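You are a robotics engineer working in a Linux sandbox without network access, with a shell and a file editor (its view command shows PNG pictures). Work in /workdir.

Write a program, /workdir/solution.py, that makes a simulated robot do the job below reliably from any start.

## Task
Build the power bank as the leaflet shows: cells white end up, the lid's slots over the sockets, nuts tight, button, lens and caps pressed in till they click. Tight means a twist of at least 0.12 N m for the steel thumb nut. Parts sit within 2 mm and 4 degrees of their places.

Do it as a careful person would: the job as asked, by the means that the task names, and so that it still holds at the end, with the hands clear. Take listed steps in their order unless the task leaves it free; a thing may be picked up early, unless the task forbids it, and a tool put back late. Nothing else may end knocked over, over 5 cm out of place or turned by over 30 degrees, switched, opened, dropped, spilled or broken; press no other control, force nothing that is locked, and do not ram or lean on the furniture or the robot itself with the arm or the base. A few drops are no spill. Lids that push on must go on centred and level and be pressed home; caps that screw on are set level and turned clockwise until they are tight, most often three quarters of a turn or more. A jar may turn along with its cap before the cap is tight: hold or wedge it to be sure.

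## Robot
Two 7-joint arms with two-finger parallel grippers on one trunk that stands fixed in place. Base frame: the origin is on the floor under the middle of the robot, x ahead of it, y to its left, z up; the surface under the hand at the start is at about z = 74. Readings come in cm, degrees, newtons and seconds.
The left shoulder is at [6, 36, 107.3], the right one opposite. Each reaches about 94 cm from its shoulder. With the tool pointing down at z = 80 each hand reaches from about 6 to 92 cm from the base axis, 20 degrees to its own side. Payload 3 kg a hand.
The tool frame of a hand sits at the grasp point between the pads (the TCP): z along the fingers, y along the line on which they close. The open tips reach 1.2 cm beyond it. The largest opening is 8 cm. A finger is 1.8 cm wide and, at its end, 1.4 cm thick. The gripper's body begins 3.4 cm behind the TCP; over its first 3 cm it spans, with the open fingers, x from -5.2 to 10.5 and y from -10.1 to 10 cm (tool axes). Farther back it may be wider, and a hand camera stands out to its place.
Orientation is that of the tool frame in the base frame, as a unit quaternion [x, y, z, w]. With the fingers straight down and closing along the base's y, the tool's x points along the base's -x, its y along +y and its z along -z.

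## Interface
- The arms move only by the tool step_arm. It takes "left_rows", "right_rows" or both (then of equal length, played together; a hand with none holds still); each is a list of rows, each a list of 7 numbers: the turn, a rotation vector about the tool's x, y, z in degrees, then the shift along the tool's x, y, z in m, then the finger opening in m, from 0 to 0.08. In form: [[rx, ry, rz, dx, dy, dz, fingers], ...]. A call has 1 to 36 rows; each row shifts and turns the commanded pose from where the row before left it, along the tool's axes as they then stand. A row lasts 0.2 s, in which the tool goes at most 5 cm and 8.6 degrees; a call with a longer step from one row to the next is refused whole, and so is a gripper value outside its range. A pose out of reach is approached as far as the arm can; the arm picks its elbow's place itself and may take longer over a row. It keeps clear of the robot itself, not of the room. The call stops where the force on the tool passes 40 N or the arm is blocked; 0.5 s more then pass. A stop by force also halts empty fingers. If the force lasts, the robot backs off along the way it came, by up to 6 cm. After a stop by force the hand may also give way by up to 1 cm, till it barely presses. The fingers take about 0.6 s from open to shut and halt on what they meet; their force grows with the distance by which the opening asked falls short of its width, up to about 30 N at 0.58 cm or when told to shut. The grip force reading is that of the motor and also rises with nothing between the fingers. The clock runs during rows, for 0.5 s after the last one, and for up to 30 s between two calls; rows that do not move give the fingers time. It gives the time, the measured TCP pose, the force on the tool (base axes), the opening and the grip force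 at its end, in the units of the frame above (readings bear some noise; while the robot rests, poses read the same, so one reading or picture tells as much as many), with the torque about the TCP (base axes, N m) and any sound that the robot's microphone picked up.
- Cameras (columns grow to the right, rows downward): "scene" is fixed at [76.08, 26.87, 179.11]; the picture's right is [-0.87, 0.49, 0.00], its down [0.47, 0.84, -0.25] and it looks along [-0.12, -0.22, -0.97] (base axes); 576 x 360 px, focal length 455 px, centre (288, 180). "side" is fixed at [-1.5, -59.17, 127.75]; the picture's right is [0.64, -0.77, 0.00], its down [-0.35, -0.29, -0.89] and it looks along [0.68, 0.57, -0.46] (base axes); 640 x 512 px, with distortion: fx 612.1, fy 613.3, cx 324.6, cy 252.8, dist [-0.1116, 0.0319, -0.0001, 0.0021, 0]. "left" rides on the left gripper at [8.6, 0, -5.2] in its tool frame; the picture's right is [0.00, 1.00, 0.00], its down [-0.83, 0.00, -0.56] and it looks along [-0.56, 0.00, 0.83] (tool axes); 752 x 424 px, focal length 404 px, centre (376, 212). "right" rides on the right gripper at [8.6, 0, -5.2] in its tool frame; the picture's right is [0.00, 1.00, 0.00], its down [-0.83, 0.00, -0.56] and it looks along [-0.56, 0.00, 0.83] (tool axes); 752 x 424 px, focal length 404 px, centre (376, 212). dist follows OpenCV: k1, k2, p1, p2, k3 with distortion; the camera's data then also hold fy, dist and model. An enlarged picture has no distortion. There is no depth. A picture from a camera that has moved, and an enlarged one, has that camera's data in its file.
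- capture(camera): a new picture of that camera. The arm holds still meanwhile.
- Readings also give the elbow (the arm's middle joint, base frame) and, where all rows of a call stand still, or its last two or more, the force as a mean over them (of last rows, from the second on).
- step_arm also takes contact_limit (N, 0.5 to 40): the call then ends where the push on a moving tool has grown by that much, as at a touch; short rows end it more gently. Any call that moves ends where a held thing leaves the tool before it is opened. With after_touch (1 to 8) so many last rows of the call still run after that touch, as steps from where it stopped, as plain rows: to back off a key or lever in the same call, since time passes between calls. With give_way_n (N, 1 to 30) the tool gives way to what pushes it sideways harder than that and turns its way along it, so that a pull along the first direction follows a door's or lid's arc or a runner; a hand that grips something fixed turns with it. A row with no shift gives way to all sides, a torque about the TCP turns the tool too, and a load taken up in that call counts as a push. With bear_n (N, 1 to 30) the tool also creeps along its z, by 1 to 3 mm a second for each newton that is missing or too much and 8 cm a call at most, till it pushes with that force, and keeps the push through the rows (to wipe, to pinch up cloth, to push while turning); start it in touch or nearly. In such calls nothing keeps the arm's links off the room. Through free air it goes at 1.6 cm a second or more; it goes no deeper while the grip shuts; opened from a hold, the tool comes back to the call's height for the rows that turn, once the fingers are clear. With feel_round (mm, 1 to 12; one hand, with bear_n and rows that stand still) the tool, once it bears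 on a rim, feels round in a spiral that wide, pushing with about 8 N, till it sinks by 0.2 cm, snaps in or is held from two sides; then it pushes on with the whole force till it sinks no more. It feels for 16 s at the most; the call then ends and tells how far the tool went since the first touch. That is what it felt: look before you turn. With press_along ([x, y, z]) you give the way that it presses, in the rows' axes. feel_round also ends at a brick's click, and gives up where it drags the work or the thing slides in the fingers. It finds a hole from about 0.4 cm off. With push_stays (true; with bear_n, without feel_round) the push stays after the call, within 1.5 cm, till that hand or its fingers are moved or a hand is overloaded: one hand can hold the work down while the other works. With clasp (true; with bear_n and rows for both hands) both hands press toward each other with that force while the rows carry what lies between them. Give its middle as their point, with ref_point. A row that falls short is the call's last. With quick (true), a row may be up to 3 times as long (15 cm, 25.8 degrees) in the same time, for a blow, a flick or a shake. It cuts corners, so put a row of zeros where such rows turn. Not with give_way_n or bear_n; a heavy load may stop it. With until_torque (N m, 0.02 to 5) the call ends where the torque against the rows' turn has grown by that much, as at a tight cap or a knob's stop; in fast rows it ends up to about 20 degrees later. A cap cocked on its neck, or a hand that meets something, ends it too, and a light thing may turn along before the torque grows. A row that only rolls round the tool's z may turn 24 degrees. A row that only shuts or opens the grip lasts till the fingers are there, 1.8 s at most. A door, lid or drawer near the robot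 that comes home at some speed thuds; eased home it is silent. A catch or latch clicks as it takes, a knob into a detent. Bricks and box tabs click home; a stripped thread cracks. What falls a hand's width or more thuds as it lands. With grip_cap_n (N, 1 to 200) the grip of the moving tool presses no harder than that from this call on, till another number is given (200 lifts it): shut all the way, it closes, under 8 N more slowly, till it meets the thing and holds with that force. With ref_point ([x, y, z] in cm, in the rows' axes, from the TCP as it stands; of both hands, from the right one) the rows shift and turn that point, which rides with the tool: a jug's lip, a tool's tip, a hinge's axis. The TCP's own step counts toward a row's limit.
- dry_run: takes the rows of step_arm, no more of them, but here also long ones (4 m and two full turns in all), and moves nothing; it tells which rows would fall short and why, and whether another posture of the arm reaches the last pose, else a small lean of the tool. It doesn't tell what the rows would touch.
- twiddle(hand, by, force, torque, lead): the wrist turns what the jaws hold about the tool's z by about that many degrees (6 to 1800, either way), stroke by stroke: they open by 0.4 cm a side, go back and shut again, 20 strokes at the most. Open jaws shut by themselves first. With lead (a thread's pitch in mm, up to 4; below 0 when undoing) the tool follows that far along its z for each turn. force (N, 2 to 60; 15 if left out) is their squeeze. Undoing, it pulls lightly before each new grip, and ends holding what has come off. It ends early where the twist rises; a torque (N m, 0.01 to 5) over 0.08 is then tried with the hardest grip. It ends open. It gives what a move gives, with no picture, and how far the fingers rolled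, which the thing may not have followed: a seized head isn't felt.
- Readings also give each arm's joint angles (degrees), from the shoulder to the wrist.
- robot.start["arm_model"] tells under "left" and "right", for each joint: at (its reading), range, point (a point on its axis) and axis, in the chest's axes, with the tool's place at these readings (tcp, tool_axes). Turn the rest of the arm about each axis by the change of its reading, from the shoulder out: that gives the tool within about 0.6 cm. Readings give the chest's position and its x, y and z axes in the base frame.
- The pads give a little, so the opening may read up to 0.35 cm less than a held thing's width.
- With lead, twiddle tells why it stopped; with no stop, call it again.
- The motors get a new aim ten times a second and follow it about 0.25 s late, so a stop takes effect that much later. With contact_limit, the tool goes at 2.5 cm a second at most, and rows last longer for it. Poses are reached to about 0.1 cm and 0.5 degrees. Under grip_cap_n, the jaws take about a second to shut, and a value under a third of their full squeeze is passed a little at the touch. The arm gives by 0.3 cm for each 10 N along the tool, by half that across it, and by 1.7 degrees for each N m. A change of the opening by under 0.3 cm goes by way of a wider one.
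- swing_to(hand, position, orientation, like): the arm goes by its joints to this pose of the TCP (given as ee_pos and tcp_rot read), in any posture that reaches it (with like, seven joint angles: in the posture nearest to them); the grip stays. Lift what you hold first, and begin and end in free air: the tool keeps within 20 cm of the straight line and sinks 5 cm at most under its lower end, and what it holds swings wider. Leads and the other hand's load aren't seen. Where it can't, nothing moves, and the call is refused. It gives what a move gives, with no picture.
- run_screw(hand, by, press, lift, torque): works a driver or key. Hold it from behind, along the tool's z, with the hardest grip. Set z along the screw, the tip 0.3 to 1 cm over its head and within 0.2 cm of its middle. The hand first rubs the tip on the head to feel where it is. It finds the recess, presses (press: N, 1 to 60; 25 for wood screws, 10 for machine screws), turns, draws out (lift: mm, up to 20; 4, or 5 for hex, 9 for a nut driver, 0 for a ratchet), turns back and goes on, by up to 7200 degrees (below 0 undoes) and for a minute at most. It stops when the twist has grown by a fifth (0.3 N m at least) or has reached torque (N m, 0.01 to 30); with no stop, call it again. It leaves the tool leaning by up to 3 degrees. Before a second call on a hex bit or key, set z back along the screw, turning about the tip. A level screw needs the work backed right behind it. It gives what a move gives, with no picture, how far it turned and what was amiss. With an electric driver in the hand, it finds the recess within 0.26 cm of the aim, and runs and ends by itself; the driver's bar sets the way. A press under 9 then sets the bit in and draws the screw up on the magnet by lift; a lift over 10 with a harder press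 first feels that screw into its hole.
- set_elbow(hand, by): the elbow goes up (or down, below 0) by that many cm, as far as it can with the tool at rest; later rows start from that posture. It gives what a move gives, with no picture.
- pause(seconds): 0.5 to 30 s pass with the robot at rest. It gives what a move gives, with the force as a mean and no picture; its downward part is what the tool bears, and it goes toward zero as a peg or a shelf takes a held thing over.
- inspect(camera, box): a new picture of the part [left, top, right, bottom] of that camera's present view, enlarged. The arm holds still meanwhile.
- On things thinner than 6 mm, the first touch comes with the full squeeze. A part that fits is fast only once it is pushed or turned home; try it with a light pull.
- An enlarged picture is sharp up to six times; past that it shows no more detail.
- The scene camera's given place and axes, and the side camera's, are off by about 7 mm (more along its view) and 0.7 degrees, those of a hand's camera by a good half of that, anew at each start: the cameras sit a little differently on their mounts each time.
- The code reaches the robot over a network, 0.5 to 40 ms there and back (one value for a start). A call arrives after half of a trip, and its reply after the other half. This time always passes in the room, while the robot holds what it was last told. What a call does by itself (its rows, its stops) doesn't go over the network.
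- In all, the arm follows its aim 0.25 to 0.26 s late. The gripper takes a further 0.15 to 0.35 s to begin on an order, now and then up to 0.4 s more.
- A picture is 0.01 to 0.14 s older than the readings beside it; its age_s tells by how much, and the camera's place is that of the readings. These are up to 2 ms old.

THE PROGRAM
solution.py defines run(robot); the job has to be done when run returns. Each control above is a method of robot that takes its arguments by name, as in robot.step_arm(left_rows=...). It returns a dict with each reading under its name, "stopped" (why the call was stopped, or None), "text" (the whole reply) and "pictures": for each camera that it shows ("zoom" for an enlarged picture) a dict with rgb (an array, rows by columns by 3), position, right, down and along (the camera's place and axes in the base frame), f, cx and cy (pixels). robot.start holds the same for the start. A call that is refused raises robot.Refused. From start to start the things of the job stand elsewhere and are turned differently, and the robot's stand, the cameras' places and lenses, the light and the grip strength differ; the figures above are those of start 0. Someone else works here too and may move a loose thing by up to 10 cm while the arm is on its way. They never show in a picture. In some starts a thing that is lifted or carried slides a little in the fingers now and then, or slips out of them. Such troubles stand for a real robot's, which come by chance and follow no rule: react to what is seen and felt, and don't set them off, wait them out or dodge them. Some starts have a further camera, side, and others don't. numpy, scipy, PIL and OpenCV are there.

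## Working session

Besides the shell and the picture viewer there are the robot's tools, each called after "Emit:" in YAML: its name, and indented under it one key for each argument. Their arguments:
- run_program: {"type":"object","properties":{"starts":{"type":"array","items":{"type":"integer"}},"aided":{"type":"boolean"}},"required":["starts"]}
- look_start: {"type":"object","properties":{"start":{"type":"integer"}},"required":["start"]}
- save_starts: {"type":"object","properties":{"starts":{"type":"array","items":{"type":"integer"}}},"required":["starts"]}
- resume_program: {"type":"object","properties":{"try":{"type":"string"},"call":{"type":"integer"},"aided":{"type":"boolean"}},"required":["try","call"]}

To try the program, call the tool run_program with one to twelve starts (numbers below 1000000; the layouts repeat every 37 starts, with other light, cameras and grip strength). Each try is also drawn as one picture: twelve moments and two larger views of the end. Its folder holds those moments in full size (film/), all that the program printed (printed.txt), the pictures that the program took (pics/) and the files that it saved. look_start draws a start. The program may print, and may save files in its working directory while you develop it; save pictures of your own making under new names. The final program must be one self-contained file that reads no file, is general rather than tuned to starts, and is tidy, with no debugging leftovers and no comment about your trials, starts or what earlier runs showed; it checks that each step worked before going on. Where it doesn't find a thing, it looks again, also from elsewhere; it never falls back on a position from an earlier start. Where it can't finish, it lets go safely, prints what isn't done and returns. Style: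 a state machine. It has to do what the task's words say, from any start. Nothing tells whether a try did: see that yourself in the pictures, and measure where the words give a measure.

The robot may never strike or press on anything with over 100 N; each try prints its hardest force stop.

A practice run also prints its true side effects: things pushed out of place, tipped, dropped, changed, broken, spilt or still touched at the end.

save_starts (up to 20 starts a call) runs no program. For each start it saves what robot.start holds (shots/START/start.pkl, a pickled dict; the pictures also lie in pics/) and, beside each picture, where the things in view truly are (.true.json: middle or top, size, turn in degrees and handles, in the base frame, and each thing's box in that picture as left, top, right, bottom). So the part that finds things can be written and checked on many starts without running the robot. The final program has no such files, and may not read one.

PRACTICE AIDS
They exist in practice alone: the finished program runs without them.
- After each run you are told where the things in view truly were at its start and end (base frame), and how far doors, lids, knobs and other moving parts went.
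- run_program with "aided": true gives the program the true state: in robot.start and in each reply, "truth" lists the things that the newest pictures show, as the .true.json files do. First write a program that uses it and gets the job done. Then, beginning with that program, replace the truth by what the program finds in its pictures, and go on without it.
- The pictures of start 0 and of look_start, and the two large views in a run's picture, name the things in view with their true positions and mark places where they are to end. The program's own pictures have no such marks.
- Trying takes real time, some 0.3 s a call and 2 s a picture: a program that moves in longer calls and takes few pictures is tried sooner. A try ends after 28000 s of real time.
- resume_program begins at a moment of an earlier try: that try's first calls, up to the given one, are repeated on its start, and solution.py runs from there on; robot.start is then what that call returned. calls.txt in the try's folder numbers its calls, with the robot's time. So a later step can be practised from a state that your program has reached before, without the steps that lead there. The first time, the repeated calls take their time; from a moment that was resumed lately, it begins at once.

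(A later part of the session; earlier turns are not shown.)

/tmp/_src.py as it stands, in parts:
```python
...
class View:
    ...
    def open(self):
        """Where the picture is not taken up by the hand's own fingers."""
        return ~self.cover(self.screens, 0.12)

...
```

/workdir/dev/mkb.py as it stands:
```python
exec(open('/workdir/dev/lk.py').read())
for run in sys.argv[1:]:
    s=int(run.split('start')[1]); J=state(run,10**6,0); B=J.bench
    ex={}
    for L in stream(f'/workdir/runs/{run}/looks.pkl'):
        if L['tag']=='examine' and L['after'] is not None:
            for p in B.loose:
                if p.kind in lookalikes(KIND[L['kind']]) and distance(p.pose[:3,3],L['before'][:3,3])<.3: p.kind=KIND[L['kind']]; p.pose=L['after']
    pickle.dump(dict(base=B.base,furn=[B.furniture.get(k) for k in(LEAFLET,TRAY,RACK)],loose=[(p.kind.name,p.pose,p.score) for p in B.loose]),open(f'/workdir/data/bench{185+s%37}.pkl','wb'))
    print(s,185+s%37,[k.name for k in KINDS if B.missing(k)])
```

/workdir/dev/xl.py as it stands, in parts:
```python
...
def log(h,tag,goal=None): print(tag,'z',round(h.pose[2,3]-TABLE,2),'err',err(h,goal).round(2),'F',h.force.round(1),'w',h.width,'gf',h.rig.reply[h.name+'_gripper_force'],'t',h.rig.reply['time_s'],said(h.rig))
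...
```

```bash
cd /workdir; export OMP_NUM_THREADS=1; (python3 dev/mkb.py 039_start246 039_start247 039_start248 039_start249 039_start250 039_start251 039_start252 2>&1 | tail -8); grep -n "tighten\|press\|enter" runs/039_start248/log.txt | head -40; W=170 dev/lg 039_start248 205 330 | grep -v "swin\|choose" | head -120
```

```text
246 209 []
247 210 []
248 211 []
249 212 ['cell']
250 213 []
251 214 []
252 215 []
160:== #205 288s cpu54 enter sleeve(12)
193:== #231 326s cpu54 enter lid(13)
243:== #276 399s cpu56 enter button(16)
249:== #281 406s cpu56 press button(16)
303:== #328 483s cpu58 enter lens(17)
309:== #333 491s cpu58 press lens(17)
330:== #346 508s cpu59 enter cap(18)
338:== #353 518s cpu59 press cap(18)
370:== #378 558s cpu60 enter cap(19)
376:== #383 564s cpu60 press cap(19)
 look#205 hand sleeve score 0.73 moved [-0.03 -0.01 -0.02 -0.1 0.15 -0.07]
 as thought 0.73 
== #205 288s cpu54 enter sleeve(12)
 #206 290s step L5 68.92,-5.02,15.04 err[-0.07 -0.03 -0.01] F[-0.1 0.3 -1.4] w6.01 q24,49,12,72,-11,60,-52 cl4.0 
 #207 291s step L2 69.03,-4.95,15.06 err[0.04 0.04 0.01] F[0.8 -0.1 -1.4] w6.01 q24,49,12,72,-11,60,-52 cl4.0 
 #208 292s step L2 69.03,-4.94,15.06 err[0.04 0.05 0.01] F[-0.1 0.1 -1.1] w6.01 q24,49,12,72,-11,60,-52 cl4.0 
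 #209 293s step L2 68.95,-5.02,15.01 err[-0.04 -0.03 -0.04] F[0. 0.6 -0.7] w6.01 q25,49,12,72,-11,60,-52 cl4.0 
 #210 299s step L26 69.01,-5.05,7.93 err[0.02 -0.06 0.28] F[-0.2 -0.3 -0.4] w6.01 q25,56,12,71,-12,54,-51 cl4.0 @row 25: TOUCH
 #211 300s step L3 69.01,-5.05,7.93 err[0. 0. 0.] F[0.1 0.3 0. ] w7.38 q25,56,12,71,-12,54,-51 
 #212 301s step L2 69.03,-4.95,8.96 err[0.02 0.1 0.03] F[0.2 0.8 0.4] w7.38 q25,54,12,72,-12,55,-51 
 #213 302s step L4 69.04,-4.98,11.90 err[0.03 0.07 -0.03] F[0. 0. -0.2] w7.38 q25,52,12,72,-12,57,-51 
== #213 302s cpu54 check sleeve(12)
 look#214 place sleeve score 0.73 moved [0.02 -0.03 0. 0. -0.23 0.04]
== #214 302s cpu54 plan lid(13)
 route ('lid', '+z', ([74.48, -36.02, 76.51])) pickRt0y90o7.40^0.00c0.8 > carryRt0y90o7.40^0.00c0.1
== #214 302s cpu54 pick lid(13)
 #215 303s step L2 68.90,-4.94,18.55 err[-0.11 0.11 -0.16] F[-0.7 0.6 -0.7] w7.38 q24,46,13,72,-11,63,-52 
 #218 308s step L5 42.01,48.01,34.00 err[0.01 0.01 0. ] F[0. 0.2 -0. ] w7.38 q-17,-30,-1,147,0,63,-18 
 #221 312s step R8 74.49,-35.97,10.19 err[0.01 0.05 -0.01] F[0.1 -0. -0.6] w7.38 q-4,40,5,95,-5,45,-87 
 look#222 hover lid score 1.00 moved [0.03 -0.03 0.03 -0.01 -0.01 -0.01]
 #223 313s step R3 74.55,-36.04,10.19 err[0.04 0. -0.01] F[0.4 0.2 0.1] w7.38 q-4,40,5,95,-5,45,-87 
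 #224 316s step R13 74.51,-35.91,3.95 err[0. 0.13 -0.05] F[0.2 -0.3 -0.5] w7.38 q-4,47,4,93,-5,40,-86 cl4.0 
 #225 318s step R5 74.51,-36.01,3.46 err[0. 0.03 -0.04] F[0.1 0. 0.2] w7.38 q-4,48,4,93,-5,40,-87 cl4.0 
 #226 320s step R1 74.51,-36.02,3.47 err[0. 0.02 -0.03] F[-0.1 0.1 -0.1] w5.97 q-4,48,5,93,-6,40,-87 {'grip_cap_n': 25.0} 
 #227 321s step R3 74.49,-36.02,4.96 err[-0.02 0.02 -0.04] F[-0.4 -0.5 0.9] w5.97 q-4,46,5,94,-6,41,-87 
 #228 322s step R3 74.48,-36.00,10.18 err[-0.03 0.04 -0.02] F[-0.4 0.5 0. ] w5.97 q-5,40,5,95,-5,45,-87 
== #228 322s cpu54 plan lid(13)
 route ('lid', '+z', ([68.99, -5.02, 83.23])) carryRt0y90o7.40^0.00c0.1
== #228 322s cpu54 carry lid(13)
 #230 326s step R16 68.99,-4.96,12.79 err[-0. 0.04 -0.03] F[0.1 0.1 -0.4] w5.97 q19,41,9,90,-8,50,-59 
 look#231 hand lid score 0.91 moved [0.02 0. -0.03 0.1 0.04 -0.22]
 as thought 0.91 
== #231 326s cpu54 enter lid(13)
 #232 328s step R5 69.01,-4.98,11.74 err[0.02 0.02 -0.03] F[0. 0.1 -0.4] w5.97 q19,42,8,90,-8,49,-59 cl4.0 
 #233 331s step R14 68.98,-5.02,10.18 err[-0.01 -0.02 0.26] F[-0.1 -0.3 0.5] w5.97 q19,43,8,90,-8,48,-59 cl4.0 @row 14: TOUCH
 #234 333s step R3 68.98,-5.03,10.17 err[0. -0.01 -0.01] F[-0. -0.1 0.1] w7.37 q19,43,8,90,-8,48,-59 
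 #235 334s step R2 69.00,-5.01,11.21 err[0.02 0.01 0.03] F[-0.1 -0.6 -0.5] w7.37 q19,42,8,90,-8,49,-59 
 #236 335s step R4 68.96,-5.02,14.19 err[-0.02 0. 0.01] F[-0.1 -0.4 0.2] w7.37 q19,40,9,90,-8,51,-59 
== #236 335s cpu54 check lid(13)
 look#237 place lid score 0.98 moved [0.01 -0.03 -0.02 0.04 -0.01 -0.35]
== #237 335s cpu54 find_lid button(16)
 #239 337s step R7 67.23,-9.67,23.92 err[-0.03 -0.07 0. ] F[-0.1 -0.4 0.3] w7.97 q18,26,6,97,-3,58,-44 
 #242 341s step R16 64.41,-3.32,23.88 err[-0.04 -0.02 -0.04] F[-0.3 0.1 -0.1] w7.97 q33,26,-5,96,2,58,49 
== #243 341s cpu55 plan button(16)
 route ('button', '-z', ([86.33, -21.79, 74.69])) pickRt10y45o2.09^0.00c2.0 > hand_overLt90y0o2.50^0.00c4.0 > carryLt0y-75o2.70^0.00c0.3
== #243 341s cpu55 pick button(16)
 #245 347s step R14 86.03,-21.78,10.24 err[-0.11 0.05 0.04] F[0.4 -0. -0.7] w2.95 q8,62,4,58,-4,51,-33 
 look#246 hover button score 0.99 moved [0.02 -0.02 0.01 -0.01 -0. -0.01]
 #247 349s step R3 86.08,-21.82,10.25 err[-0.08 0.02 0.05] F[0. 0.2 0.1] w2.06 q8,62,4,58,-4,51,-33 
 #248 353s step R16 86.13,-21.80,2.56 err[-0.03 0.04 0.03] F[-0.1 0.2 -0.3] w2.06 q8,72,4,52,-4,47,-33 cl4.0 
 #249 354s step R5 86.14,-21.80,2.10 err[-0.02 0.04 0.07] F[0.2 0.2 0. ] w2.06 q8,72,4,51,-4,47,-33 cl4.0 
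 #250 355s step R2 86.15,-21.79,2.01 err[-0.01 0.05 -0.02] F[0.1 -0.2 -0.9] w2.06 q8,72,4,51,-4,47,-33 cl4.0 
 #251 357s step R1 86.13,-21.82,2.12 err[-0.03 0.02 0.09] F[0.4 0.2 1.7] w0.6 q8,72,4,51,-4,47,-33 {'grip_cap_n': 25.0} 
 #252 358s step R3 86.14,-21.81,3.46 err[-0.02 0.03 -0.07] F[0.3 -0.1 -0.6] w0.6 q8,70,4,53,-4,48,-33 
 #253 359s step R4 86.15,-21.79,10.11 err[-0.01 0.05 -0.09] F[0.5 0. 0.4] w0.6 q8,62,4,57,-4,51,-33 
== #253 359s cpu55 plan button(16)
 route ('button', '-x~45', ([52., -2., 98.])) hand_overLt90y4o2.50^0.00c4.3 > carryLt0y-75o2.70^0.00c0.3
== #253 359s cpu55 hand_over button(16)
 #255 366s step R26 51.95,-3.31,24.02 err[0.02 0.12 0.02] F[-0.4 0.2 0.2] w0.6 q-27,22,45,134,101,67,-66 
 #258 374s step L5 51.18,10.16,23.91 err[0.01 -0.03 -0.09] F[-0. -0.1 -0.5] w2.98 q-73,85,82,146,27,16,-33 
 #259 375s step L6 51.59,3.14,24.00 err[-0.06 -0.06 0. ] F[-0. -0.2 -0.2] w2.98 q-61,91,84,142,28,6,-34 
 look#261 two button score 0.93 moved [-0.11 -0.09 0. -0.97 -0.07 -5.41]
 as thought 0.66 True in tool [0.12 0.01 -0.09 0.98 -5.41 -0.14]
 #262 377s step L4 52.11,1.71,23.92 err[0. 0.01 -0.01] F[0.5 -0.5 -0.1] w2.46 q-58,88,82,137,27,15,-32 
 #263 380s step L12 52.04,-0.81,24.01 err[-0. -0.01 0.04] F[-0.3 0.4 0.1] w2.46 q-54,90,83,135,27,12,-32 cl3.0 
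 #264 382s step L1 52.04,-0.80,23.99 err[-0. 0. 0.02] F[0.1 0. -0.1] w1.23 q-54,90,83,135,27,12,-32 {'grip_cap_n': 25.0} 
 #265 384s step R3 51.98,-3.32,24.00 err[0.05 0.11 0. ] F[0.1 -0. 0.3] w1.89 q-27,22,45,134,101,67,-66 
 #266 385s step R3 51.89,-4.82,24.03 err[0.06 0.1 0.03] F[0.2 0.6 0.4] w1.89 q-28,21,45,136,100,69,-66 
 #267 386s step R2 51.23,-13.78,23.92 err[0.01 0.12 -0.08] F[0.4 0.2 0.2] w1.89 q-38,17,41,140,90,77,-64 
 #268 386s step R1 51.30,-13.88,27.65 err[0.08 0.02 -0.05] F[-0.3 -0.2 -0.1] w1.89 q-39,10,42,141,92,81,-59 
 #271 391s step R5 42.02,-47.97,33.98 err[0.02 0.03 -0.02] F[-0.1 0. -0.2] w1.89 q-18,-30,-1,147,0,63,-18 
== #271 391s cpu56 plan button(16)
 route ('button', '+z', ([70.71, -3.75, 83.8 ])) carryLt0y-75o2.70^0.00c0.3
== #271 391s cpu56 carry button(16)
 #272 392s step L2 52.05,-0.80,27.84 err[0.01 0. -0.02] F[-0.1 -0.6 -0.1] w1.23 q-54,87,87,136,28,11,-29 
 #275 399s step L27 70.69,-3.75,12.72 err[-0.02 -0. 0.01] F[0.2 0. -0.4] w1.23 q15,55,26,68,-24,61,-33 
 look#276 hand button score 0.90 moved [-0.01 -0.02 0.02 -0.25 -0.05 0. ]
 as thought 0.90 
== #276 399s cpu56 enter button(16)
 #277 401s step L5 70.70,-3.74,11.68 err[-0.01 0.01 0.02] F[0.4 0. -0.4] w1.23 q15,56,25,68,-24,61,-33 cl4.0 
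 #278 403s step L7 70.71,-3.76,10.98 err[-0. -0.01 0.22] F[-1.2 0.8 3.6] w1.23 q15,57,25,68,-24,60,-33 cl4.0 
 #279 404s step L3 70.72,-3.74,10.81 err[0.01 0.01 0.05] F[-0.2 0.4 2. ] w2.71 q15,57,25,68,-24,60,-33 
 #280 405s step L2 70.72,-3.74,11.72 err[0.01 0.01 -0.04] F[0.4 0.2 0.4] w2.7 q15,56,25,68,-24,60,-33 
 #281 406s step L4 70.76,-3.77,14.76 err[0.05 -0.02 0. ] F[-0.2 0.5 0.2] w2.7 q15,54,26,68,-23,63,-34 
== #281 406s cpu56 press button(16)
 look#282 place button score 0.92 moved [0.01 0.05 0.03 0.13 0.4 0. ]
 #283 407s step L2 70.71,-3.74,15.15 err[-0. 0.01 -0.02] F[0. 0.5 0.4] w2.7 q14,54,28,68,-25,64,-48 
 #284 410s step L1 70.72,-3.71,15.13 err[0.01 0.04 -0.04] F[0.1 0.1 -0.1] w0.02 q14,54,28,68,-25,64,-48 {'grip_cap_n': 20} 
 #285 411s step L5 70.73,-3.74,12.53 err[0.02 0.01 -0.04] F[0.1 -0.1 -0.2] w0.02 q14,56,27,68,-26,62,-48 
 #286 415s step L19 70.76,-3.77,11.73 err[0.05 -0.02 0.56] F[-0.1 -0.1 0.5] w0.02 q14,57,27,68,-26,61,-48 cl5 @row 16: TOUCH
 #287 418s step L13 70.87,-3.79,11.61 err[0.16 -0.04 0.8 ] F[-2.5 2.6 13.6] w0.02 q14,57,27,68,-26,61,-48 cl14 heard: snap
 #288 420s step L6 70.67,-3.75,15.68 err[-0.04 -0. 0.01] F[-0.2 -0.2 0.5] w4.02 q14,53,28,68,-24,64,-48 
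== #288 420s cpu56 check button(16)
 look#289 place button score 0.89 moved [-0.02 -0.05 -0.17 0.69 -1.29 -0.01]
== #289 420s cpu56 plan lens(17)
 route ('lens', '-z', ([87.08, -41.15, 74.77])) pickRt9y0o2.40^0.00c1.6 > hand_overLt90y0o2.80^0.00c4.0 > carryLt0y-75o3.00^0.00c0.7
== #289 420s cpu57 pick lens(17)
 #290 421s step L1 70.72,-3.78,18.65 err[0.01 -0.03 -0.05] F[-0.4 0.1 -1.3] w4.02 q14,51,28,67,-24,67,-48 
 #293 426s step L5 41.98,48.01,33.99 err[-0.02 0.01 -0.01] F[-0.1 -0.2 0.1] w4.02 q-18,-30,0,147,0,63,-18 
 #296 432s step R10 86.91,-41.21,10.26 err[0.01 -0.07 0.06] F[0.1 0. 0.1] w2.97 q-4,62,0,57,0,52,-3 
 look#297 hover lens score 0.96 moved [0.03 -0.02 0. 0.01 0.01 0.01]
 #298 433s step R3 86.96,-41.25,10.27 err[0.03 -0.09 0.07] F[0.3 0. 0.2] w2.37 q-4,62,0,57,0,52,-3 
 #299 437s step R16 86.91,-41.26,2.65 err[-0.02 -0.1 -0.02] F[-0.1 0.3 1.1] w2.37 q-4,71,0,52,0,49,-3 cl4.0 
 #300 438s step R5 87.03,-41.24,2.12 err[0.1 -0.08 -0.05] F[0.3 -0.2 0.2] w2.37 q-4,72,0,50,0,49,-3 cl4.0 
 #301 439s step R2 86.90,-41.14,2.18 err[-0.03 0.02 0.01] F[0.4 -0.3 0.2] w2.37 q-4,72,0,51,-1,48,-3 cl4.0 
 #302 441s step R1 86.94,-41.16,2.27 err[0.01 -0. 0.1 ] F[-0.1 0.2 0.8] w0.84 q-4,72,0,51,0,48,-3 {'grip_cap_n': 25.0} 
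 #303 442s step R3 86.90,-41.13,3.69 err[-0.03 0.03 0.02] F[0.2 0.1 0.3] w0.84 q-4,69,0,53,0,49,-3 
 #304 444s step R4 86.88,-41.15,10.09 err[-0.05 0.01 -0.11] F[0.8 0.2 -0.1] w0.83 q-4,62,0,58,0,52,-3 
== #304 444s cpu57 plan lens(17)
 route ('lens', '-y', ([52., -2., 98.])) hand_overLt90y4o2.80^0.00c4.4 > carryLt0y-75o3.00^0.00c0.7
== #304 444s cpu57 hand_over lens(17)
 #306 450s step R26 51.88,-3.52,23.99 err[-0.06 -0.01 -0.01] F[-0.7 0.4 -0.1] w0.83 q-29,22,47,135,101,66,-66 
 #309 456s step L5 51.08,10.10,24.02 err[-0.01 -0.01 0.02] F[0.3 0.2 -0.6] w3.0 q-73,85,82,146,28,15,-33 
 #310 458s step L6 51.52,3.04,24.04 err[-0.09 -0.09 0.04] F[0.3 -0.3 -0.1] w3.0 q-61,91,84,142,28,6,-34 
 look#312 two lens score 0.80 moved [0.02 -0.08 0.02 -1.79 -0.25 -3.18]
 as thought 0.77 True in tool [-0.01 0.03 -0.07 1.77 -3.18 -0.36]
 #313 460s step L4 51.87,1.55,23.86 err[-0.06 0.04 -0. ] F[-0. -0.3 -0.3] w2.85 q-58,91,83,138,27,10,-34 
 #314 463s step L12 52.05,-0.96,24.01 err[0.07 0.03 0.06] F[0.2 0.1 -0. ] w2.85 q-54,93,84,136,27,8,-34 cl3.0 
 #315 464s step L2 51.94,-0.94,23.93 err[-0.04 0.05 -0.02] F[0.9 0.5 -0.2] w2.85 q-54,93,84,136,27,8,-34 cl3.0 
 #316 466s step L1 51.94,-0.94,23.96 err[-0.04 0.05 0.01] F[-0.2 0.4 0.5] w1.47 q-54,93,84,136,27,8,-34 {'grip_cap_n': 25.0} 
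```

```bash
cd /workdir; for s in 248 249; do echo == $s; grep -A9 "enter lens\|enter cap\|enter button\|press " runs/039_start$s/log.txt | grep "feel\|heard\|TOUCH\|look\|cl14\|14}\|22}\|==" | sed -E "s/\{.contact_limit.: ([0-9.]+)\}/cl\1/; s/ +/ /g; s/q-?[0-9]+(,-?[0-9]+){6}//" | cut -c1-200 | awk '!s[$0]++'; done
```

```text
== 248
== #276 399s cpu56 enter button(16)
== #281 406s cpu56 press button(16)
 look#282 place button score 0.92 moved [0.01 0.05 0.03 0.13 0.4 0. ]
 #286 415s step L19 70.76,-3.77,11.73 err[ 0.05 -0.02 0.56] F[-0.1 -0.1 0.5] w0.02  cl5 stopped in row 16 (left hand): TOUCH
 #287 418s step L13 70.87,-3.79,11.61 err[ 0.16 -0.04 0.8 ] F[-2.5 2.6 13.6] w0.02  cl14 heard: snap
== #288 420s cpu56 check button(16)
 look#289 place button score 0.89 moved [-0.02 -0.05 -0.17 0.69 -1.29 -0.01]
== #328 483s cpu58 enter lens(17)
 #330 487s step L8 70.70,-6.28,10.91 err[0.02 0.03 0.2 ] F[-0.1 -0.2 1. ] w1.47  cl4.0 heard: snap | stopped in row 8 (left hand): TOUCH
== #333 491s cpu58 press lens(17)
== #333 491s cpu58 check lens(17)
 look#334 place lens score 0.79 moved [-0. -0.01 -0. -0.22 0.2 0. ]
== #334 491s cpu58 choose cap(18)
== #334 491s cpu58 plan cap(18)
== #334 491s cpu59 pick cap(18)
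 look#337 hover cap score 0.99 moved [-0.01 0.02 0.01 0. -0. -0.23]
== #346 508s cpu59 enter cap(18)
 #350 514s step L8 67.35,-3.76,10.96 err[ 0.01 -0.04 0.26] F[ 0.5 -0.5 1.1] w1.51  cl4.0 stopped in row 7 (left hand): TOUCH
== #353 518s cpu59 press cap(18)
 look#354 place cap score 0.91 moved [-0.09 -0.04 0.16 0.12 -0.7 0.19]
 #358 528s step L19 67.38,-3.75,11.75 err[ 0.07 -0.03 0.59] F[-0.2 -1.2 0.4] w0.0  cl5 stopped in row 16 (left hand): TOUCH
 #359 531s step L13 67.33,-3.77,11.60 err[ 0.02 -0.05 0.8 ] F[-1.5 2.7 12.2] w0.0  cl14 heard: snap
== #360 533s cpu59 check cap(18)
 look#361 place cap score 0.89 moved [ 0.02 0. -0.09 0.47 0.43 0.09]
== #378 558s cpu60 enter cap(19)
== #383 564s cpu60 press cap(19)
 look#384 place cap score 0.69 moved [ 0.1 -0.01 -0.03 0.19 0.04 2.22]
 #388 572s step R19 67.26,-6.29,11.74 err[-0.03 0.03 0.58] F[ 0.4 -0.7 0.5] w0.02  cl5 stopped in row 15 (right hand): TOUCH
 #389 574s step R13 67.31,-6.32,11.64 err[0.02 0. 0.84] F[0.5 0.1 0.9] w0.02  cl14 heard: snap | stopped in row 11 (right hand): TOUCH
== #390 576s cpu60 check cap(19)
 look#391 place cap score 0.86 moved [ 0.1 -0.02 -0.09 0.26 -0.26 2.06]
== 249
== #278 355s cpu60 enter button(16)
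 #282 360s step L7 70.69,-3.67,11.07 err[-0.01 -0.07 0.32] F[-0.1 1.2 0.4] w1.19  cl4.0 stopped in row 6 (left hand): TOUCH
== #285 364s cpu60 press button(16)
 look#286 place button score 0.94 moved [-0.04 -0.03 0.06 1.14 0.14 -0. ]
 #291 373s step L19 70.74,-3.64,11.72 err[0.03 0.01 0.57] F[-0.1 0.6 0.7] w0.02  cl5 stopped in row 15 (left hand): TOUCH
 #292 376s step L13 70.73,-3.74,11.63 err[ 0.02 -0.09 0.84] F[-0.4 0.1 1.4] w0.02  cl14 heard: snap | stopped in row 13 (left hand): TOUCH
== #293 378s cpu60 check button(16)
== #336 438s cpu63 enter lens(17)
 #340 444s step L8 70.72,-6.13,10.89 err[0.01 0.09 0.25] F[-1.8 -0.6 2.9] w1.5  cl4.0 heard: snap
== #343 448s cpu63 press lens(17)
== #343 448s cpu63 check lens(17)
 look#344 place lens score 0.79 moved [ 0.04 0. 0.02 0.08 -0.13 -0. ]
== #344 448s cpu63 choose cap(18)
== #344 448s cpu63 plan cap(18)
== #344 448s cpu63 pick cap(18)
== #361 473s cpu63 enter cap(18)
 #366 479s step R8 67.35,-3.70,10.89 err[ 0.04 -0.01 0.2 ] F[-1.5 0.8 1.2] w0.93  cl4.0 stopped in row 8 (right hand): TOUCH
== #369 483s cpu63 press cap(18)
 look#370 place cap score 0.86 moved [ 0.01 -0.01 -0. -0.29 0.01 -0.07]
 #374 490s step R19 67.28,-3.69,11.75 err[-0.03 -0.04 0.61] F[1.2 0.6 1.2] w0.0  cl5 stopped in row 14 (right hand): TOUCH
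 #375 492s step R14 67.33,-3.65,11.75 err[ 0.02 -0. 0.97] F[0.1 0. 1.9] w0.0  cl14 heard: snap | stopped in row 9 (right hand): TOUCH
== #376 494s cpu63 check cap(18)
 look#377 place cap score 0.87 moved [ 0.04 -0.01 0.01 -0.18 1.05 0.25]
== #397 520s cpu63 enter cap(19)
== #405 530s cpu63 press cap(19)
 look#406 place cap score 0.72 moved [ 0.03 -0. -0.04 -0.03 1.17 0.06]
 #411 538s step R19 67.31,-6.34,11.73 err[-0. -0.09 0.59] F[-0.3 -0.3 0.6] w0.0  cl5 heard: snap | stopped in row 16 (right hand): TOUCH
== #412 540s cpu63 check cap(19)
 look#413 place cap score 0.85 moved [-0. 0.01 0.01 -0.38 1.15 0.1 ]
```

```bash
cd /workdir; W=200 dev/lg 039_start246 190 215; ls runs/039_start246 runs/039_start246/film; cat runs/039_start246/printed.txt | head -20
```

```text
== #190 253s cpu53 choose button(16)
== #190 253s cpu53 plan button(16)
 route ('button', '-z', ([57.15, -40.96, 74.69])) pickRt0y45o2.09^0.00c0.0 > hand_overLt92y-8o2.50^0.00c5.2 > carryLt15y-45o2.70^0.00c1.4
== #190 253s cpu54 pick button(16)
 #191 257s swin R0 57.16,-40.99,18.73 err[-12.46 -32.93 -4.96] F[0. -0.2 -0.3] w7.97 q-3,6,-3,134,1,40,-51 {'position': [57.15385725475978, -40.96289949936664, 92.70257519365495], 'like': [-5.54031575
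 #193 261s step R6 56.87,-40.95,10.19 err[-0.28 0.01 -0.01] F[0.2 0. -0.2] w2.97 q-5,17,0,135,0,28,-51 
 look#194 hover button score 0.99 moved [0. -0.04 0.01 -0. -0.01 -0. ]
 #195 262s step R3 56.99,-41.03,10.18 err[-0.17 -0.02 -0.02] F[-0.3 0.1 0.2] w2.06 q-5,17,0,135,0,28,-51 
 #196 263s step R2 57.18,-40.99,10.32 err[0.02 0.02 0.12] F[0.3 0.6 -0.4] w2.06 q-5,17,0,134,0,28,-51 
 #197 267s step R16 57.33,-41.08,2.53 err[0.17 -0.07 -0.01] F[-0.3 0.8 0.3] w2.06 q-6,29,0,132,0,19,-51 cl4.0 
 #198 268s step R5 57.32,-41.03,1.92 err[0.16 -0.02 -0.12] F[0.1 0.1 0.3] w2.06 q-6,30,0,132,0,19,-51 cl4.0 
 #199 269s step R2 57.19,-41.04,2.09 err[0.03 -0.03 0.05] F[-0.1 0.6 0.4] w2.06 q-6,30,0,132,0,19,-51 cl4.0 
 #200 272s step R1 57.18,-41.05,2.09 err[0.02 -0.04 0.05] F[0. 0.1 0.1] w0.59 q-6,30,0,132,0,19,-51 {'grip_cap_n': 25.0} 
 #201 273s step R3 57.15,-41.06,3.57 err[-0.01 -0.05 0.03] F[-0.1 0.7 -0.6] w0.59 q-6,27,0,133,0,20,-51 
 #202 274s step R4 57.09,-40.90,10.31 err[-0.07 0.11 0.11] F[0.2 0.2 0.2] w0.59 q-6,17,0,135,0,28,-51 
== #202 274s cpu54 plan button(16)
 route ('button', '-y~30', ([52., -2., 98.])) hand_overLt92y-8o2.50^0.00c5.2 > carryLt15y-45o2.70^0.00c1.4
== #202 274s cpu54 hand_over button(16)
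 #203 276s step R7 57.14,-40.97,28.67 err[-0.02 0.04 0.12] F[0.9 -1.2 -0.4] w0.59 q-6,-3,0,129,0,54,-51 
 #204 279s swin R0 53.77,-3.78,25.03 err[-3.39 37.23 -3.52] F[0.5 -2.6 -1.9] w0.0 q-31,34,61,110,15,66,-42 {'position': [52.43867495060375, -7.808242451013378, 102.54642920959955], 'like': [14.2142549
!! SETBACK the right hand was stopped on its way: stopped: the held thing left the tool
== #204 279s cpu54 recover button(16)
== #204 279s cpu54 survey button(16)
 #205 282s swin R0 42.01,-48.01,34.01 err[-11.76 -44.23 8.98] F[-0.6 0.6 0.1] w0.0 q-18,-30,0,147,0,63,-18 {'position': [42.0, -48.0, 108.0], 'like': [-18.43494882292201, -30.33142104345714, 0.0, 147.
 #207 283s step R5 42.01,-48.01,34.02 err[0.01 -0.01 0.02] F[0. -0.1 -0.2] w0.0 q-18,-30,0,147,0,63,-18 
 #208 290s step L30 38.40,25.91,37.47 err[-0.11 0. -0.05] F[0. -0.2 0.3] w7.99 q30,-60,-10,170,-33,42,-139 R30 38.75,-21.16,36.64 err[-0.06 -0.06 0.01] F[-0.1 0. 0.2] w8.0 q32,-53,-4,167,-31,39,-132 
runs/039_start246:
calls.txt
film
film.png
log.txt
looks.pkl
out.pkl
out240.pkl
out279.pkl
out318.pkl
pics
printed.txt
solution.py
states.pkl

runs/039_start246/film:
00_0s.png
01_20s.png
02_42s.png
03_63s.png
04_109s.png
05_130s.png
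06_156s.png
07_188s.png
08_222s.png
09_267s.png
10_318s.png
11_371s.png
Stopped because no button is to be seen. Not put in: 1 x button, 1 x lens, 2 x cap.
371s calls 331 cpu 64 MB 367; #204 the right hand was stopped on its way: stopped (right hand): the held thing; #279 no button is to be seen; #327 no button is to be seen
```

```bash
cd /workdir; python3 -c "
from PIL import Image
for n in ['09_267s','10_318s','11_371s']:
    im=Image.open(f'runs/039_start246/film/{n}.png'); print(im.size)
im=Image.open('runs/039_start246/film.png'); print(im.size)
"; grep -n "#20[3-6]" runs/039_start246/log.txt | cut -c1-700; ls runs/039_start246/pics | tail -5; sed -n 200,210p runs/039_start246/calls.txt | cut -c1-300
```

```text
(640, 400)
(640, 400)
(640, 400)
(1280, 1000)
162:   #203 276s step R7 57.14,-40.97,28.67 err[-0.02  0.04  0.12] F[ 0.9 -1.2 -0.4] w0.59 q-6,-3,0,129,0,54,-51  
163:   #204 279s swin R0 53.77,-3.78,25.03 err[-3.39 37.23 -3.52] F[ 0.5 -2.6 -1.9] w0.0 q-31,34,61,110,15,66,-42 {'position': [52.43867495060375, -7.808242451013378, 102.54642920959955], 'like': [14.214254921590934, 8.748716252356951, 0.0, 147.09549062791405, 0.0, 2.978546960452775, 19.21886029421593], 'orientation': [-0.0796925430316045, 0.75555803206553, 0.6328971172767923, 0.1490717870998592]} heard: thud, thud | stopped (right hand): the held thing left the tool; the commanded pose is now the measured one
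165:== #204 279s cpu54 recover button(16)
166:== #204 279s cpu54 survey button(16)
167:   #205 282s swin R0 42.01,-48.01,34.01 err[-11.76 -44.23   8.98] F[-0.6  0.6  0.1] w0.0 q-18,-30,0,147,0,63,-18 {'position': [42.0, -48.0, 108.0], 'like': [-18.43494882292201, -30.33142104345714, 0.0, 147.18475156238588, 0.0, 63.14666948107126, -18.434948822922024], 'orientation': [-1.2401310215141802e-16, 1.0, 0.0, 0.0]} 
349_zoom.png
356_zoom.json
356_zoom.png
359_zoom.json
359_zoom.png
200 271.5 s step_arm
201 272.6 s step_arm
202 274.0 s step_arm
203 276.4 s step_arm
204 279.0 s swing_to
205 281.6 s swing_to
206 281.6 s dry_run
207 283.2 s step_arm
208 289.7 s step_arm
209 289.8 s capture
210 289.8 s inspect
```

View /workdir/runs/039_start246/film.png

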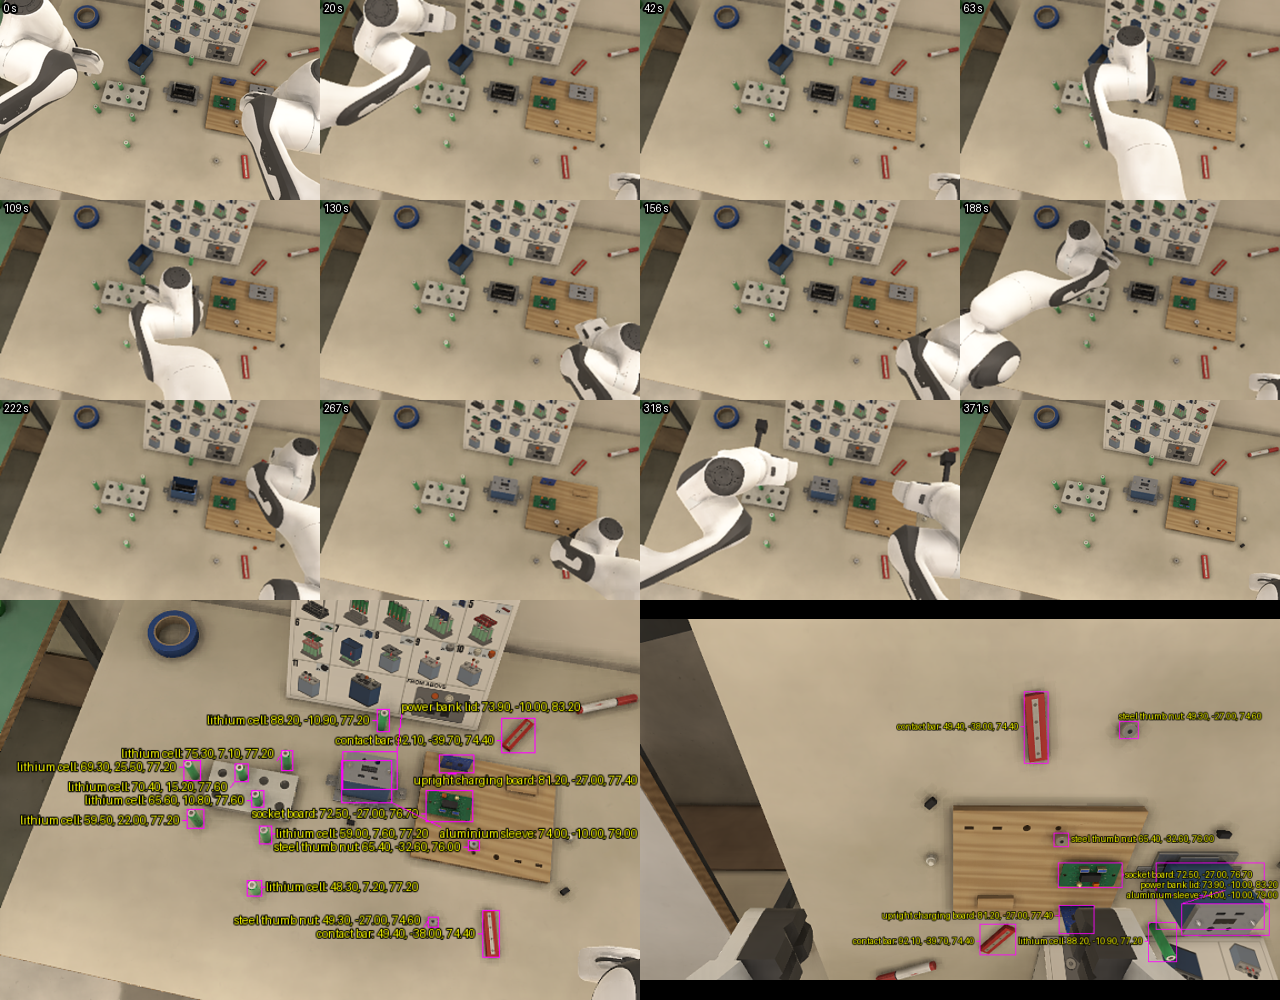

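```bash
cd /workdir; cat > dev/ev <<'EOF'
#!/bin/bash
# ev run [from] [to] : only states, routes, looks, troubles
awk -v a=${2:-0} -v b=${3:-99999} '{if(match($0,/#[0-9]+/)){n=substr($0,RSTART+1,RLENGTH-1)+0}} n>=a&&n<=b' /workdir/runs/$1/log.txt | grep -E "${P:-route|look|SLID|!!|stock|heard|left the tool|REFUSED|dry|in tool|recover|measure|drag|put_down}" | sed -E "s/\{.position.*\}//; s/\{.contact_limit.: ([0-9.]+)\}/cl\1/; s/; the commanded pose is now the measured one//; s/ +/ /g; s/\[ /[/g; s/array//; s/stopped in row/@row/; s/ \((left|right) hand\)//; s/q-?[0-9]+(,-?[0-9]+){6}//; s/ cpu[0-9]+//" | cut -c1-${W:-200}
EOF
chmod +x dev/ev; sed -i -E 's/sed -E "s\/\\\{.contact/sed -E "s\/\\{.position.*\\}\/\/; s\/\\{.contact/' dev/lg; cat dev/lg; dev/ev 039_start247 280 490
```

```text
#!/bin/bash
# lg run from to : compact log
awk -v a=$2 -v b=${3:-99999} '{if(match($0,/#[0-9]+/)){n=substr($0,RSTART+1,RLENGTH-1)+0}} n>=a&&n<=b' /workdir/runs/$1/log.txt | sed -E "s/\{.position.*\}//; s/\{.contact_limit.: ([0-9.]+)\}/cl\1/; s/; the commanded pose is now the measured one//; s/ +/ /g; s/\[ /[/g; s/array//; s/stopped in row/@row/; s/ \((left|right) hand\)//" | cut -c1-${W:-210}
 look#284 two button score 0.90 moved [-0.01 0.07 -0.01 -1.05 -0.16 -1.88]
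 as thought 0.87 True in tool [0.01 0.01 -0.05 1.03 1.88 0.19]
 route ('button', '+z', ([70.66, -3.74, 83.77])) carryRt0y75o2.70^0.00c0.0
 look#303 hand button score 0.93 moved [-0.01 -0.01 -0.01 -0.54 0.2 0. ]
 look#310 place button score 0.96 moved [-0.03 0.03 -0.01 -2.77 0.4 0. ]
 #315 420s step R13 70.70,-3.74,11.61 err[0.04 -0. 0.83] F[-0.1 -0.5 1. ] w0.0  cl14 heard: snap | @row 13: TOUCH
 look#317 place button score 0.94 moved [0.03 0.04 -0.13 -2.69 -0.18 0. ]
 route ('lens', '-z', ([57.72, -43.81, 74.74])) pickRt0y90o1.90^0.00c1.5 > hand_overLt90y0o2.80^0.00c4.0 > carryLt0y-75o3.00^0.00c0.7
 look#322 hover lens score 0.93 moved [-0.02 -0.01 -0. 0. -0.01 -0.03]
 route ('lens', '-x', ([52., -2., 98.])) hand_overLt90y0o2.80^0.00c4.0 > carryLt0y-75o3.00^0.00c0.7
 look#340 two lens score 0.77 moved [-0.01 0.01 0.01 -2.08 -0.31 -0.31]
 as thought 0.74 True in tool [0.01 0.01 0.01 2.07 -0.31 -0.32]
 route ('lens', '+z', ([70.67, -6.34, 83.74])) carryLt0y-75o3.00^0.00c0.7
 look#353 hand lens score 0.69 moved [0.03 -0.04 -0.1 0.62 -0.58 0. ]
 as thought 0.41 SLID
== #353 477s measure lens(17)
 look#360 two lens score 0.81 moved [0.04 -0.04 -0.09 0.62 0.15 -0.09]
 as thought 0.48 True in tool [-0.05 0. 0.09 -0.64 -0.05 -0.05]
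 route ('lens', '+z', ([70.67, -6.34, 83.74])) carryLt1y-75o3.00^0.00c0.8
 look#366 hand lens score 0.74 moved [0. 0.01 -0.01 0.37 0.1 0. ]
 #372 506s step L8 70.70,-6.26,10.92 err[0.04 0.02 0.2 ] F[-2. 0.8 3.9] w1.47  cl4.0 heard: snap
 look#376 place lens score 0.69 moved [0.04 0.03 -0.04 -0.07 -0.09 0. ]
 route ('cap', '+z', ([81.65, -23.1 , 74.66])) dragRt12y-0o0.00^0.00c16.7 > pickRt0y161o2.37^0.00c1.1 > carryRt0y90o1.87^0.00c0.8
== #376 510s drag cap(18)
 look#384 hover cap score 0.97 moved [-0.01 0.03 -0. -0.02 0. 0.26]
 look#396 examine cap score 0.00 moved None
== #433 563s take_stock cap(18)
 stock cell+z@62.0,31.0:0.96 cell+z@54.2,28.7:0.96 cont+z@52.7,-6.3:0.95 cell+z@78.4,-7.5:0.89 cell+z@68.1,16.7:0.88 cell+z@49.4,8.8:0.86 cell+z@62.2,1.4:0.80 cap+z@81.8,-17.7:0.79 cell+z@49.5,13.2:0.
 look#442 examine cap score 0.97 moved [0.02 0.05 0.02 0.03 -0.01 0.06]
 route ('cap', '-z', ([81.6 , -25.34, 74.68])) dragRt12y-0o0.00^0.00c16.6 > pickRt0y164o1.86^0.00c1.0 > hand_overLt90y0o2.17^0.00c4.0 > carryLt0y-90o1.87^0.00c0.8
== #442 581s drag cap(18)
 look#445 hover cap score 0.98 moved [-0.04 0.01 -0. -0.04 -0. -0.4 ]
 look#456 examine cap score 0.00 moved None
 look#462 examine cap score 0.00 moved None
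 look#468 examine cap score 0.00 moved None
 look#474 examine cap score 0.00 moved None
 look#485 examine cap score 0.00 moved None
 route None None
!! SETBACK there is no way to get the cap to its place
 route None None
!! SETBACK there is no way to get the cap to its place
```

```bash
cd /workdir; W=330 dev/ev 039_start250 90 490
```

```text
 look#91 examine contact bar score 0.92 moved [0.02 0.15 0.01 -0.04 -0.02 -0.26]
 look#97 examine cap score 0.94 moved [0.12 0.05 0.03 0.03 -0.04 -179.33]
 look#108 examine contact bar score 0.95 moved [0.07 0.05 0.03 -0.06 0.02 0.32]
 look#114 examine button score 0.98 moved [0.12 0.03 0.05 0. -0.01 0. ]
 look#120 examine nut score 0.89 moved [0.12 0.03 0.04 0. -0.02 -0. ]
 look#131 examine lens score 0.92 moved [0.08 0.11 0.04 -0.01 -0.01 -0. ]
 look#142 examine lens score 0.60 moved [-0.43 0.75 0.19 1.04 -1.06 0. ]
 look#148 examine lens score 0.74 moved [-0.48 -0.69 -1.14 -61.79 -107.23 76.08]
 look#154 examine lens score 0.65 moved [0.48 0.52 1.2 63.45 106.99 -73.34]
 look#160 examine nut score 0.80 moved [0.02 0.73 -0.32 -63.27 39.61 -53.91]
 route ('cell', '+z', ([51.12, -6.36, 77.17])) pickLt0y-90o3.22^0.00c0.0 > carryLt0y-30o3.22^0.00c0.3
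 look#168 hover cell score 0.98 moved [0.16 -0.01 0.06 0.12 -0.06 -1.49]
 #175 240s step L2 51.27,-6.35,10.05 err[-0.01 0.03 -0.15] F[-0.1 -0.1 -0.1] w0.03  @row 2: the held thing left the tool
!! SETBACK the cell didn't come along: @row 2: the held thing left the tool
== #175 240s recover cell(0)
== #213 256s take_stock cell(0)
 stock cap+z@49.5,-20.2:0.97 cap+z@80.8,-47.8:0.93 cell+z@62.1,23.0:0.89 cell+z@57.6,-3.1:0.89 cell+z@46.1,15.6:0.85 cell+z@72.5,23.8:0.83 char+z@79.5,-22.2:0.82 cell+z@50.3,18.0:0.82 cont+z@79.9,-7.5:0.82 lid+z@78.5,-36.2:0.79 cont+z@40.5,-29.6:0.75 cell+z@48.3,11.8:0.74 butt-z@58.4,-11.4:0.73 cell+z@52.5,14.2:0.73 lens-z@47.0,
 look#222 examine cell score 0.87 moved [0.06 0.01 0.04 0.01 0.01 -0.25]
 look#228 examine nut score 0.86 moved [0.09 -0.03 0.01 0. -0.02 -0. ]
 route ('cell', '+z', ([62.08, 23. , 77.19])) pickLt0y-60o3.22^0.00c0.0 > carryLt0y-30o3.22^0.00c0.3
 look#231 hover cell score 0.97 moved [0.02 -0.02 0.07 0.03 0.12 1.86]
 route ('cell', '+z', ([70.63, -1.85, 78.44])) carryLt0y-45o3.22^0.00c0.3
 look#242 hand cell score 0.79 moved [-0.21 0.19 0.33 0.81 1.44 -0.05]
 look#249 place cell score 0.99 moved [0.02 0.02 -0.05 -0.02 -0.26 0. ]
 route ('cell', '+z', ([57.63, -3.08, 77.17])) pickRt0y75o3.22^0.00c0.0 > carryRt0y30o3.22^0.00c0.2
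 look#257 hover cell score 0.97 moved [0.13 0.07 0.05 -0.09 0. 0.42]
 #263 337s step R2 57.76,-3.03,10.26 err[0. -0.02 0.06] F[-0.2 -0.2 0.1] w0.0  @row 2: the held thing left the tool
!! SETBACK the cell didn't come along: @row 2: the held thing left the tool
== #263 337s recover cell(1)
== #301 354s take_stock cell(1)
 stock cap+z@49.5,-20.2:0.89 cell+z@52.5,14.2:0.81 cell+z@72.5,23.8:0.80 lid+z@78.5,-36.2:0.75 cell+z@50.3,18.0:0.74 cont+z@40.5,-29.6:0.72 cont+z@79.9,-7.5:0.72 lens-z@47.0,-21.2:0.69 sock+z@71.0,-22.5:0.68 char+z@79.5,-22.2:0.67 cap+z@80.8,-47.8:0.65 cell+z@46.1,15.6:0.61 nut+z@61.6,4.8:0.60 nut+z@62.3,-8.4:0.59 cell+z@48.3,11
 look#310 examine cell score 0.95 moved [0.09 0.04 0.06 -0. -0.02 -0.21]
 look#316 examine button score 0.99 moved [0.13 0.05 0.01 -0.01 0.01 -0. ]
 look#322 examine cell score 0.85 moved [0.12 0.05 -0. 0.04 0.07 -0.14]
 route ('cell', '+z', ([52.48, 14.16, 77.69])) pickRt0y90o3.22^0.00c0.8 > carryRt0y30o3.22^0.00c0.2
 look#330 hover cell score 0.99 moved [0.04 -0.02 0.02 -0.01 -0.03 0.04]
 route ('cell', '+z', ([70.64, -8.15, 78.44])) carryRt0y30o3.22^0.00c0.2
 look#341 hand cell score 0.96 moved [-0.02 -0.06 -0.01 -0.31 0.26 -0.02]
 look#347 place cell score 0.98 moved [0. -0.05 -0. 0.02 0.32 -0. ]
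 route ('cell', '+z', ([72.55, 23.76, 77.2 ])) pickLt0y-60o3.22^0.00c0.0 > carryLt0y-90o3.22^0.00c0.4
 look#355 hover cell score 0.97 moved [0.01 0. 0.07 0.05 0.05 0.45]
 route ('cell', '+z', ([70.63, -3.95, 78.44])) carryLt0y-90o3.22^0.00c0.4
 look#366 hand cell score 0.99 moved [0.04 0. 0.01 -0.07 -0.22 -0.01]
 look#379 place cell score 0.99 moved [0.02 0.02 0.02 0.08 0.38 -0. ]
 route ('cell', '+z', ([48.3 , 11.77, 77.69])) pickRt0y90o3.22^0.00c0.8 > carryRt0y15o3.22^0.00c0.3
 look#387 hover cell score 0.98 moved [0.09 -0.01 0.01 0.01 -0.02 -0.05]
 route ('cell', '+z', ([67.33, -1.85, 78.44])) carryRt0y15o3.22^0.00c0.3
 look#396 hand cell score 1.00 moved [-0.06 -0.02 -0.01 0.16 0.42 -0.01]
 look#402 place cell score 1.00 moved [-0.05 -0.07 0.06 -0.07 0.23 -0. ]
 route ('charging board', '+z', ([79.54, -22.17, 77.4 ])) pickRt3y92o1.55^0.00c1.7 > carryRt0y90o1.55^1.32c3.4
 look#405 hover charging board score 0.79 moved [0.08 0.01 0. 0.01 0.04 -0.23]
 route ('charging board', '+z', ([68.83, -5. , 78.14])) carryRt0y90o1.55^1.30c3.4
 look#415 hand charging board score 0.72 moved [-0.02 2.84 0.69 28.41 0.75 -0.84]
 as thought 0.46 SLID
== #415 516s measure charging board(8)
 look#422 two charging board score 0.83 moved [0.19 0.22 -0.38 -0.76 -1.26 -0.71]
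 as thought 0.39 True in tool [-0.06 -0.02 0.43 0.25 -1.57 -0.38]
 route ('charging board', '+z', ([68.83, -5. , 78.14])) carryRt2y90o1.55^0.91c2.4
 look#430 hand charging board score 0.81 moved [0.11 4.19 1.18 41.21 0.1 -2.65]
 as thought 0.55 SLID
== #430 541s measure charging board(8)
 look#439 two charging board score 0.82 moved [-0. -0.01 -0. -0.04 0.07 -0.02]
 as thought 0.81 True in tool [-0.01 -0.01 -0.01 0.05 0.02 0.06]
 route ('charging board', '+z', ([68.83, -5. , 78.14])) carryRt2y90o1.55^0.92c2.5
 look#456 place charging board score 0.96 moved [-0.01 -0.03 -0.02 0.74 -0.49 -0.07]
 route ('contact bar', '+z', ([40.52, -29.57, 74.44])) pickRt0y75o3.60^0.00c0.4 > carryRt0y90o3.60^0.02c0.2
 look#461 hover contact bar score 0.98 moved [0.05 -0.03 0.01 0.03 -0.02 0.4 ]
 route ('contact bar', '+z', ([70.63, -5. , 81.5 ])) carryRt0y90o3.60^0.05c0.2
 look#473 hand contact bar score 0.87 moved [0.02 0. -0.2 -4.18 -0.18 0.27]
== #489 618s measure contact bar(9)
```

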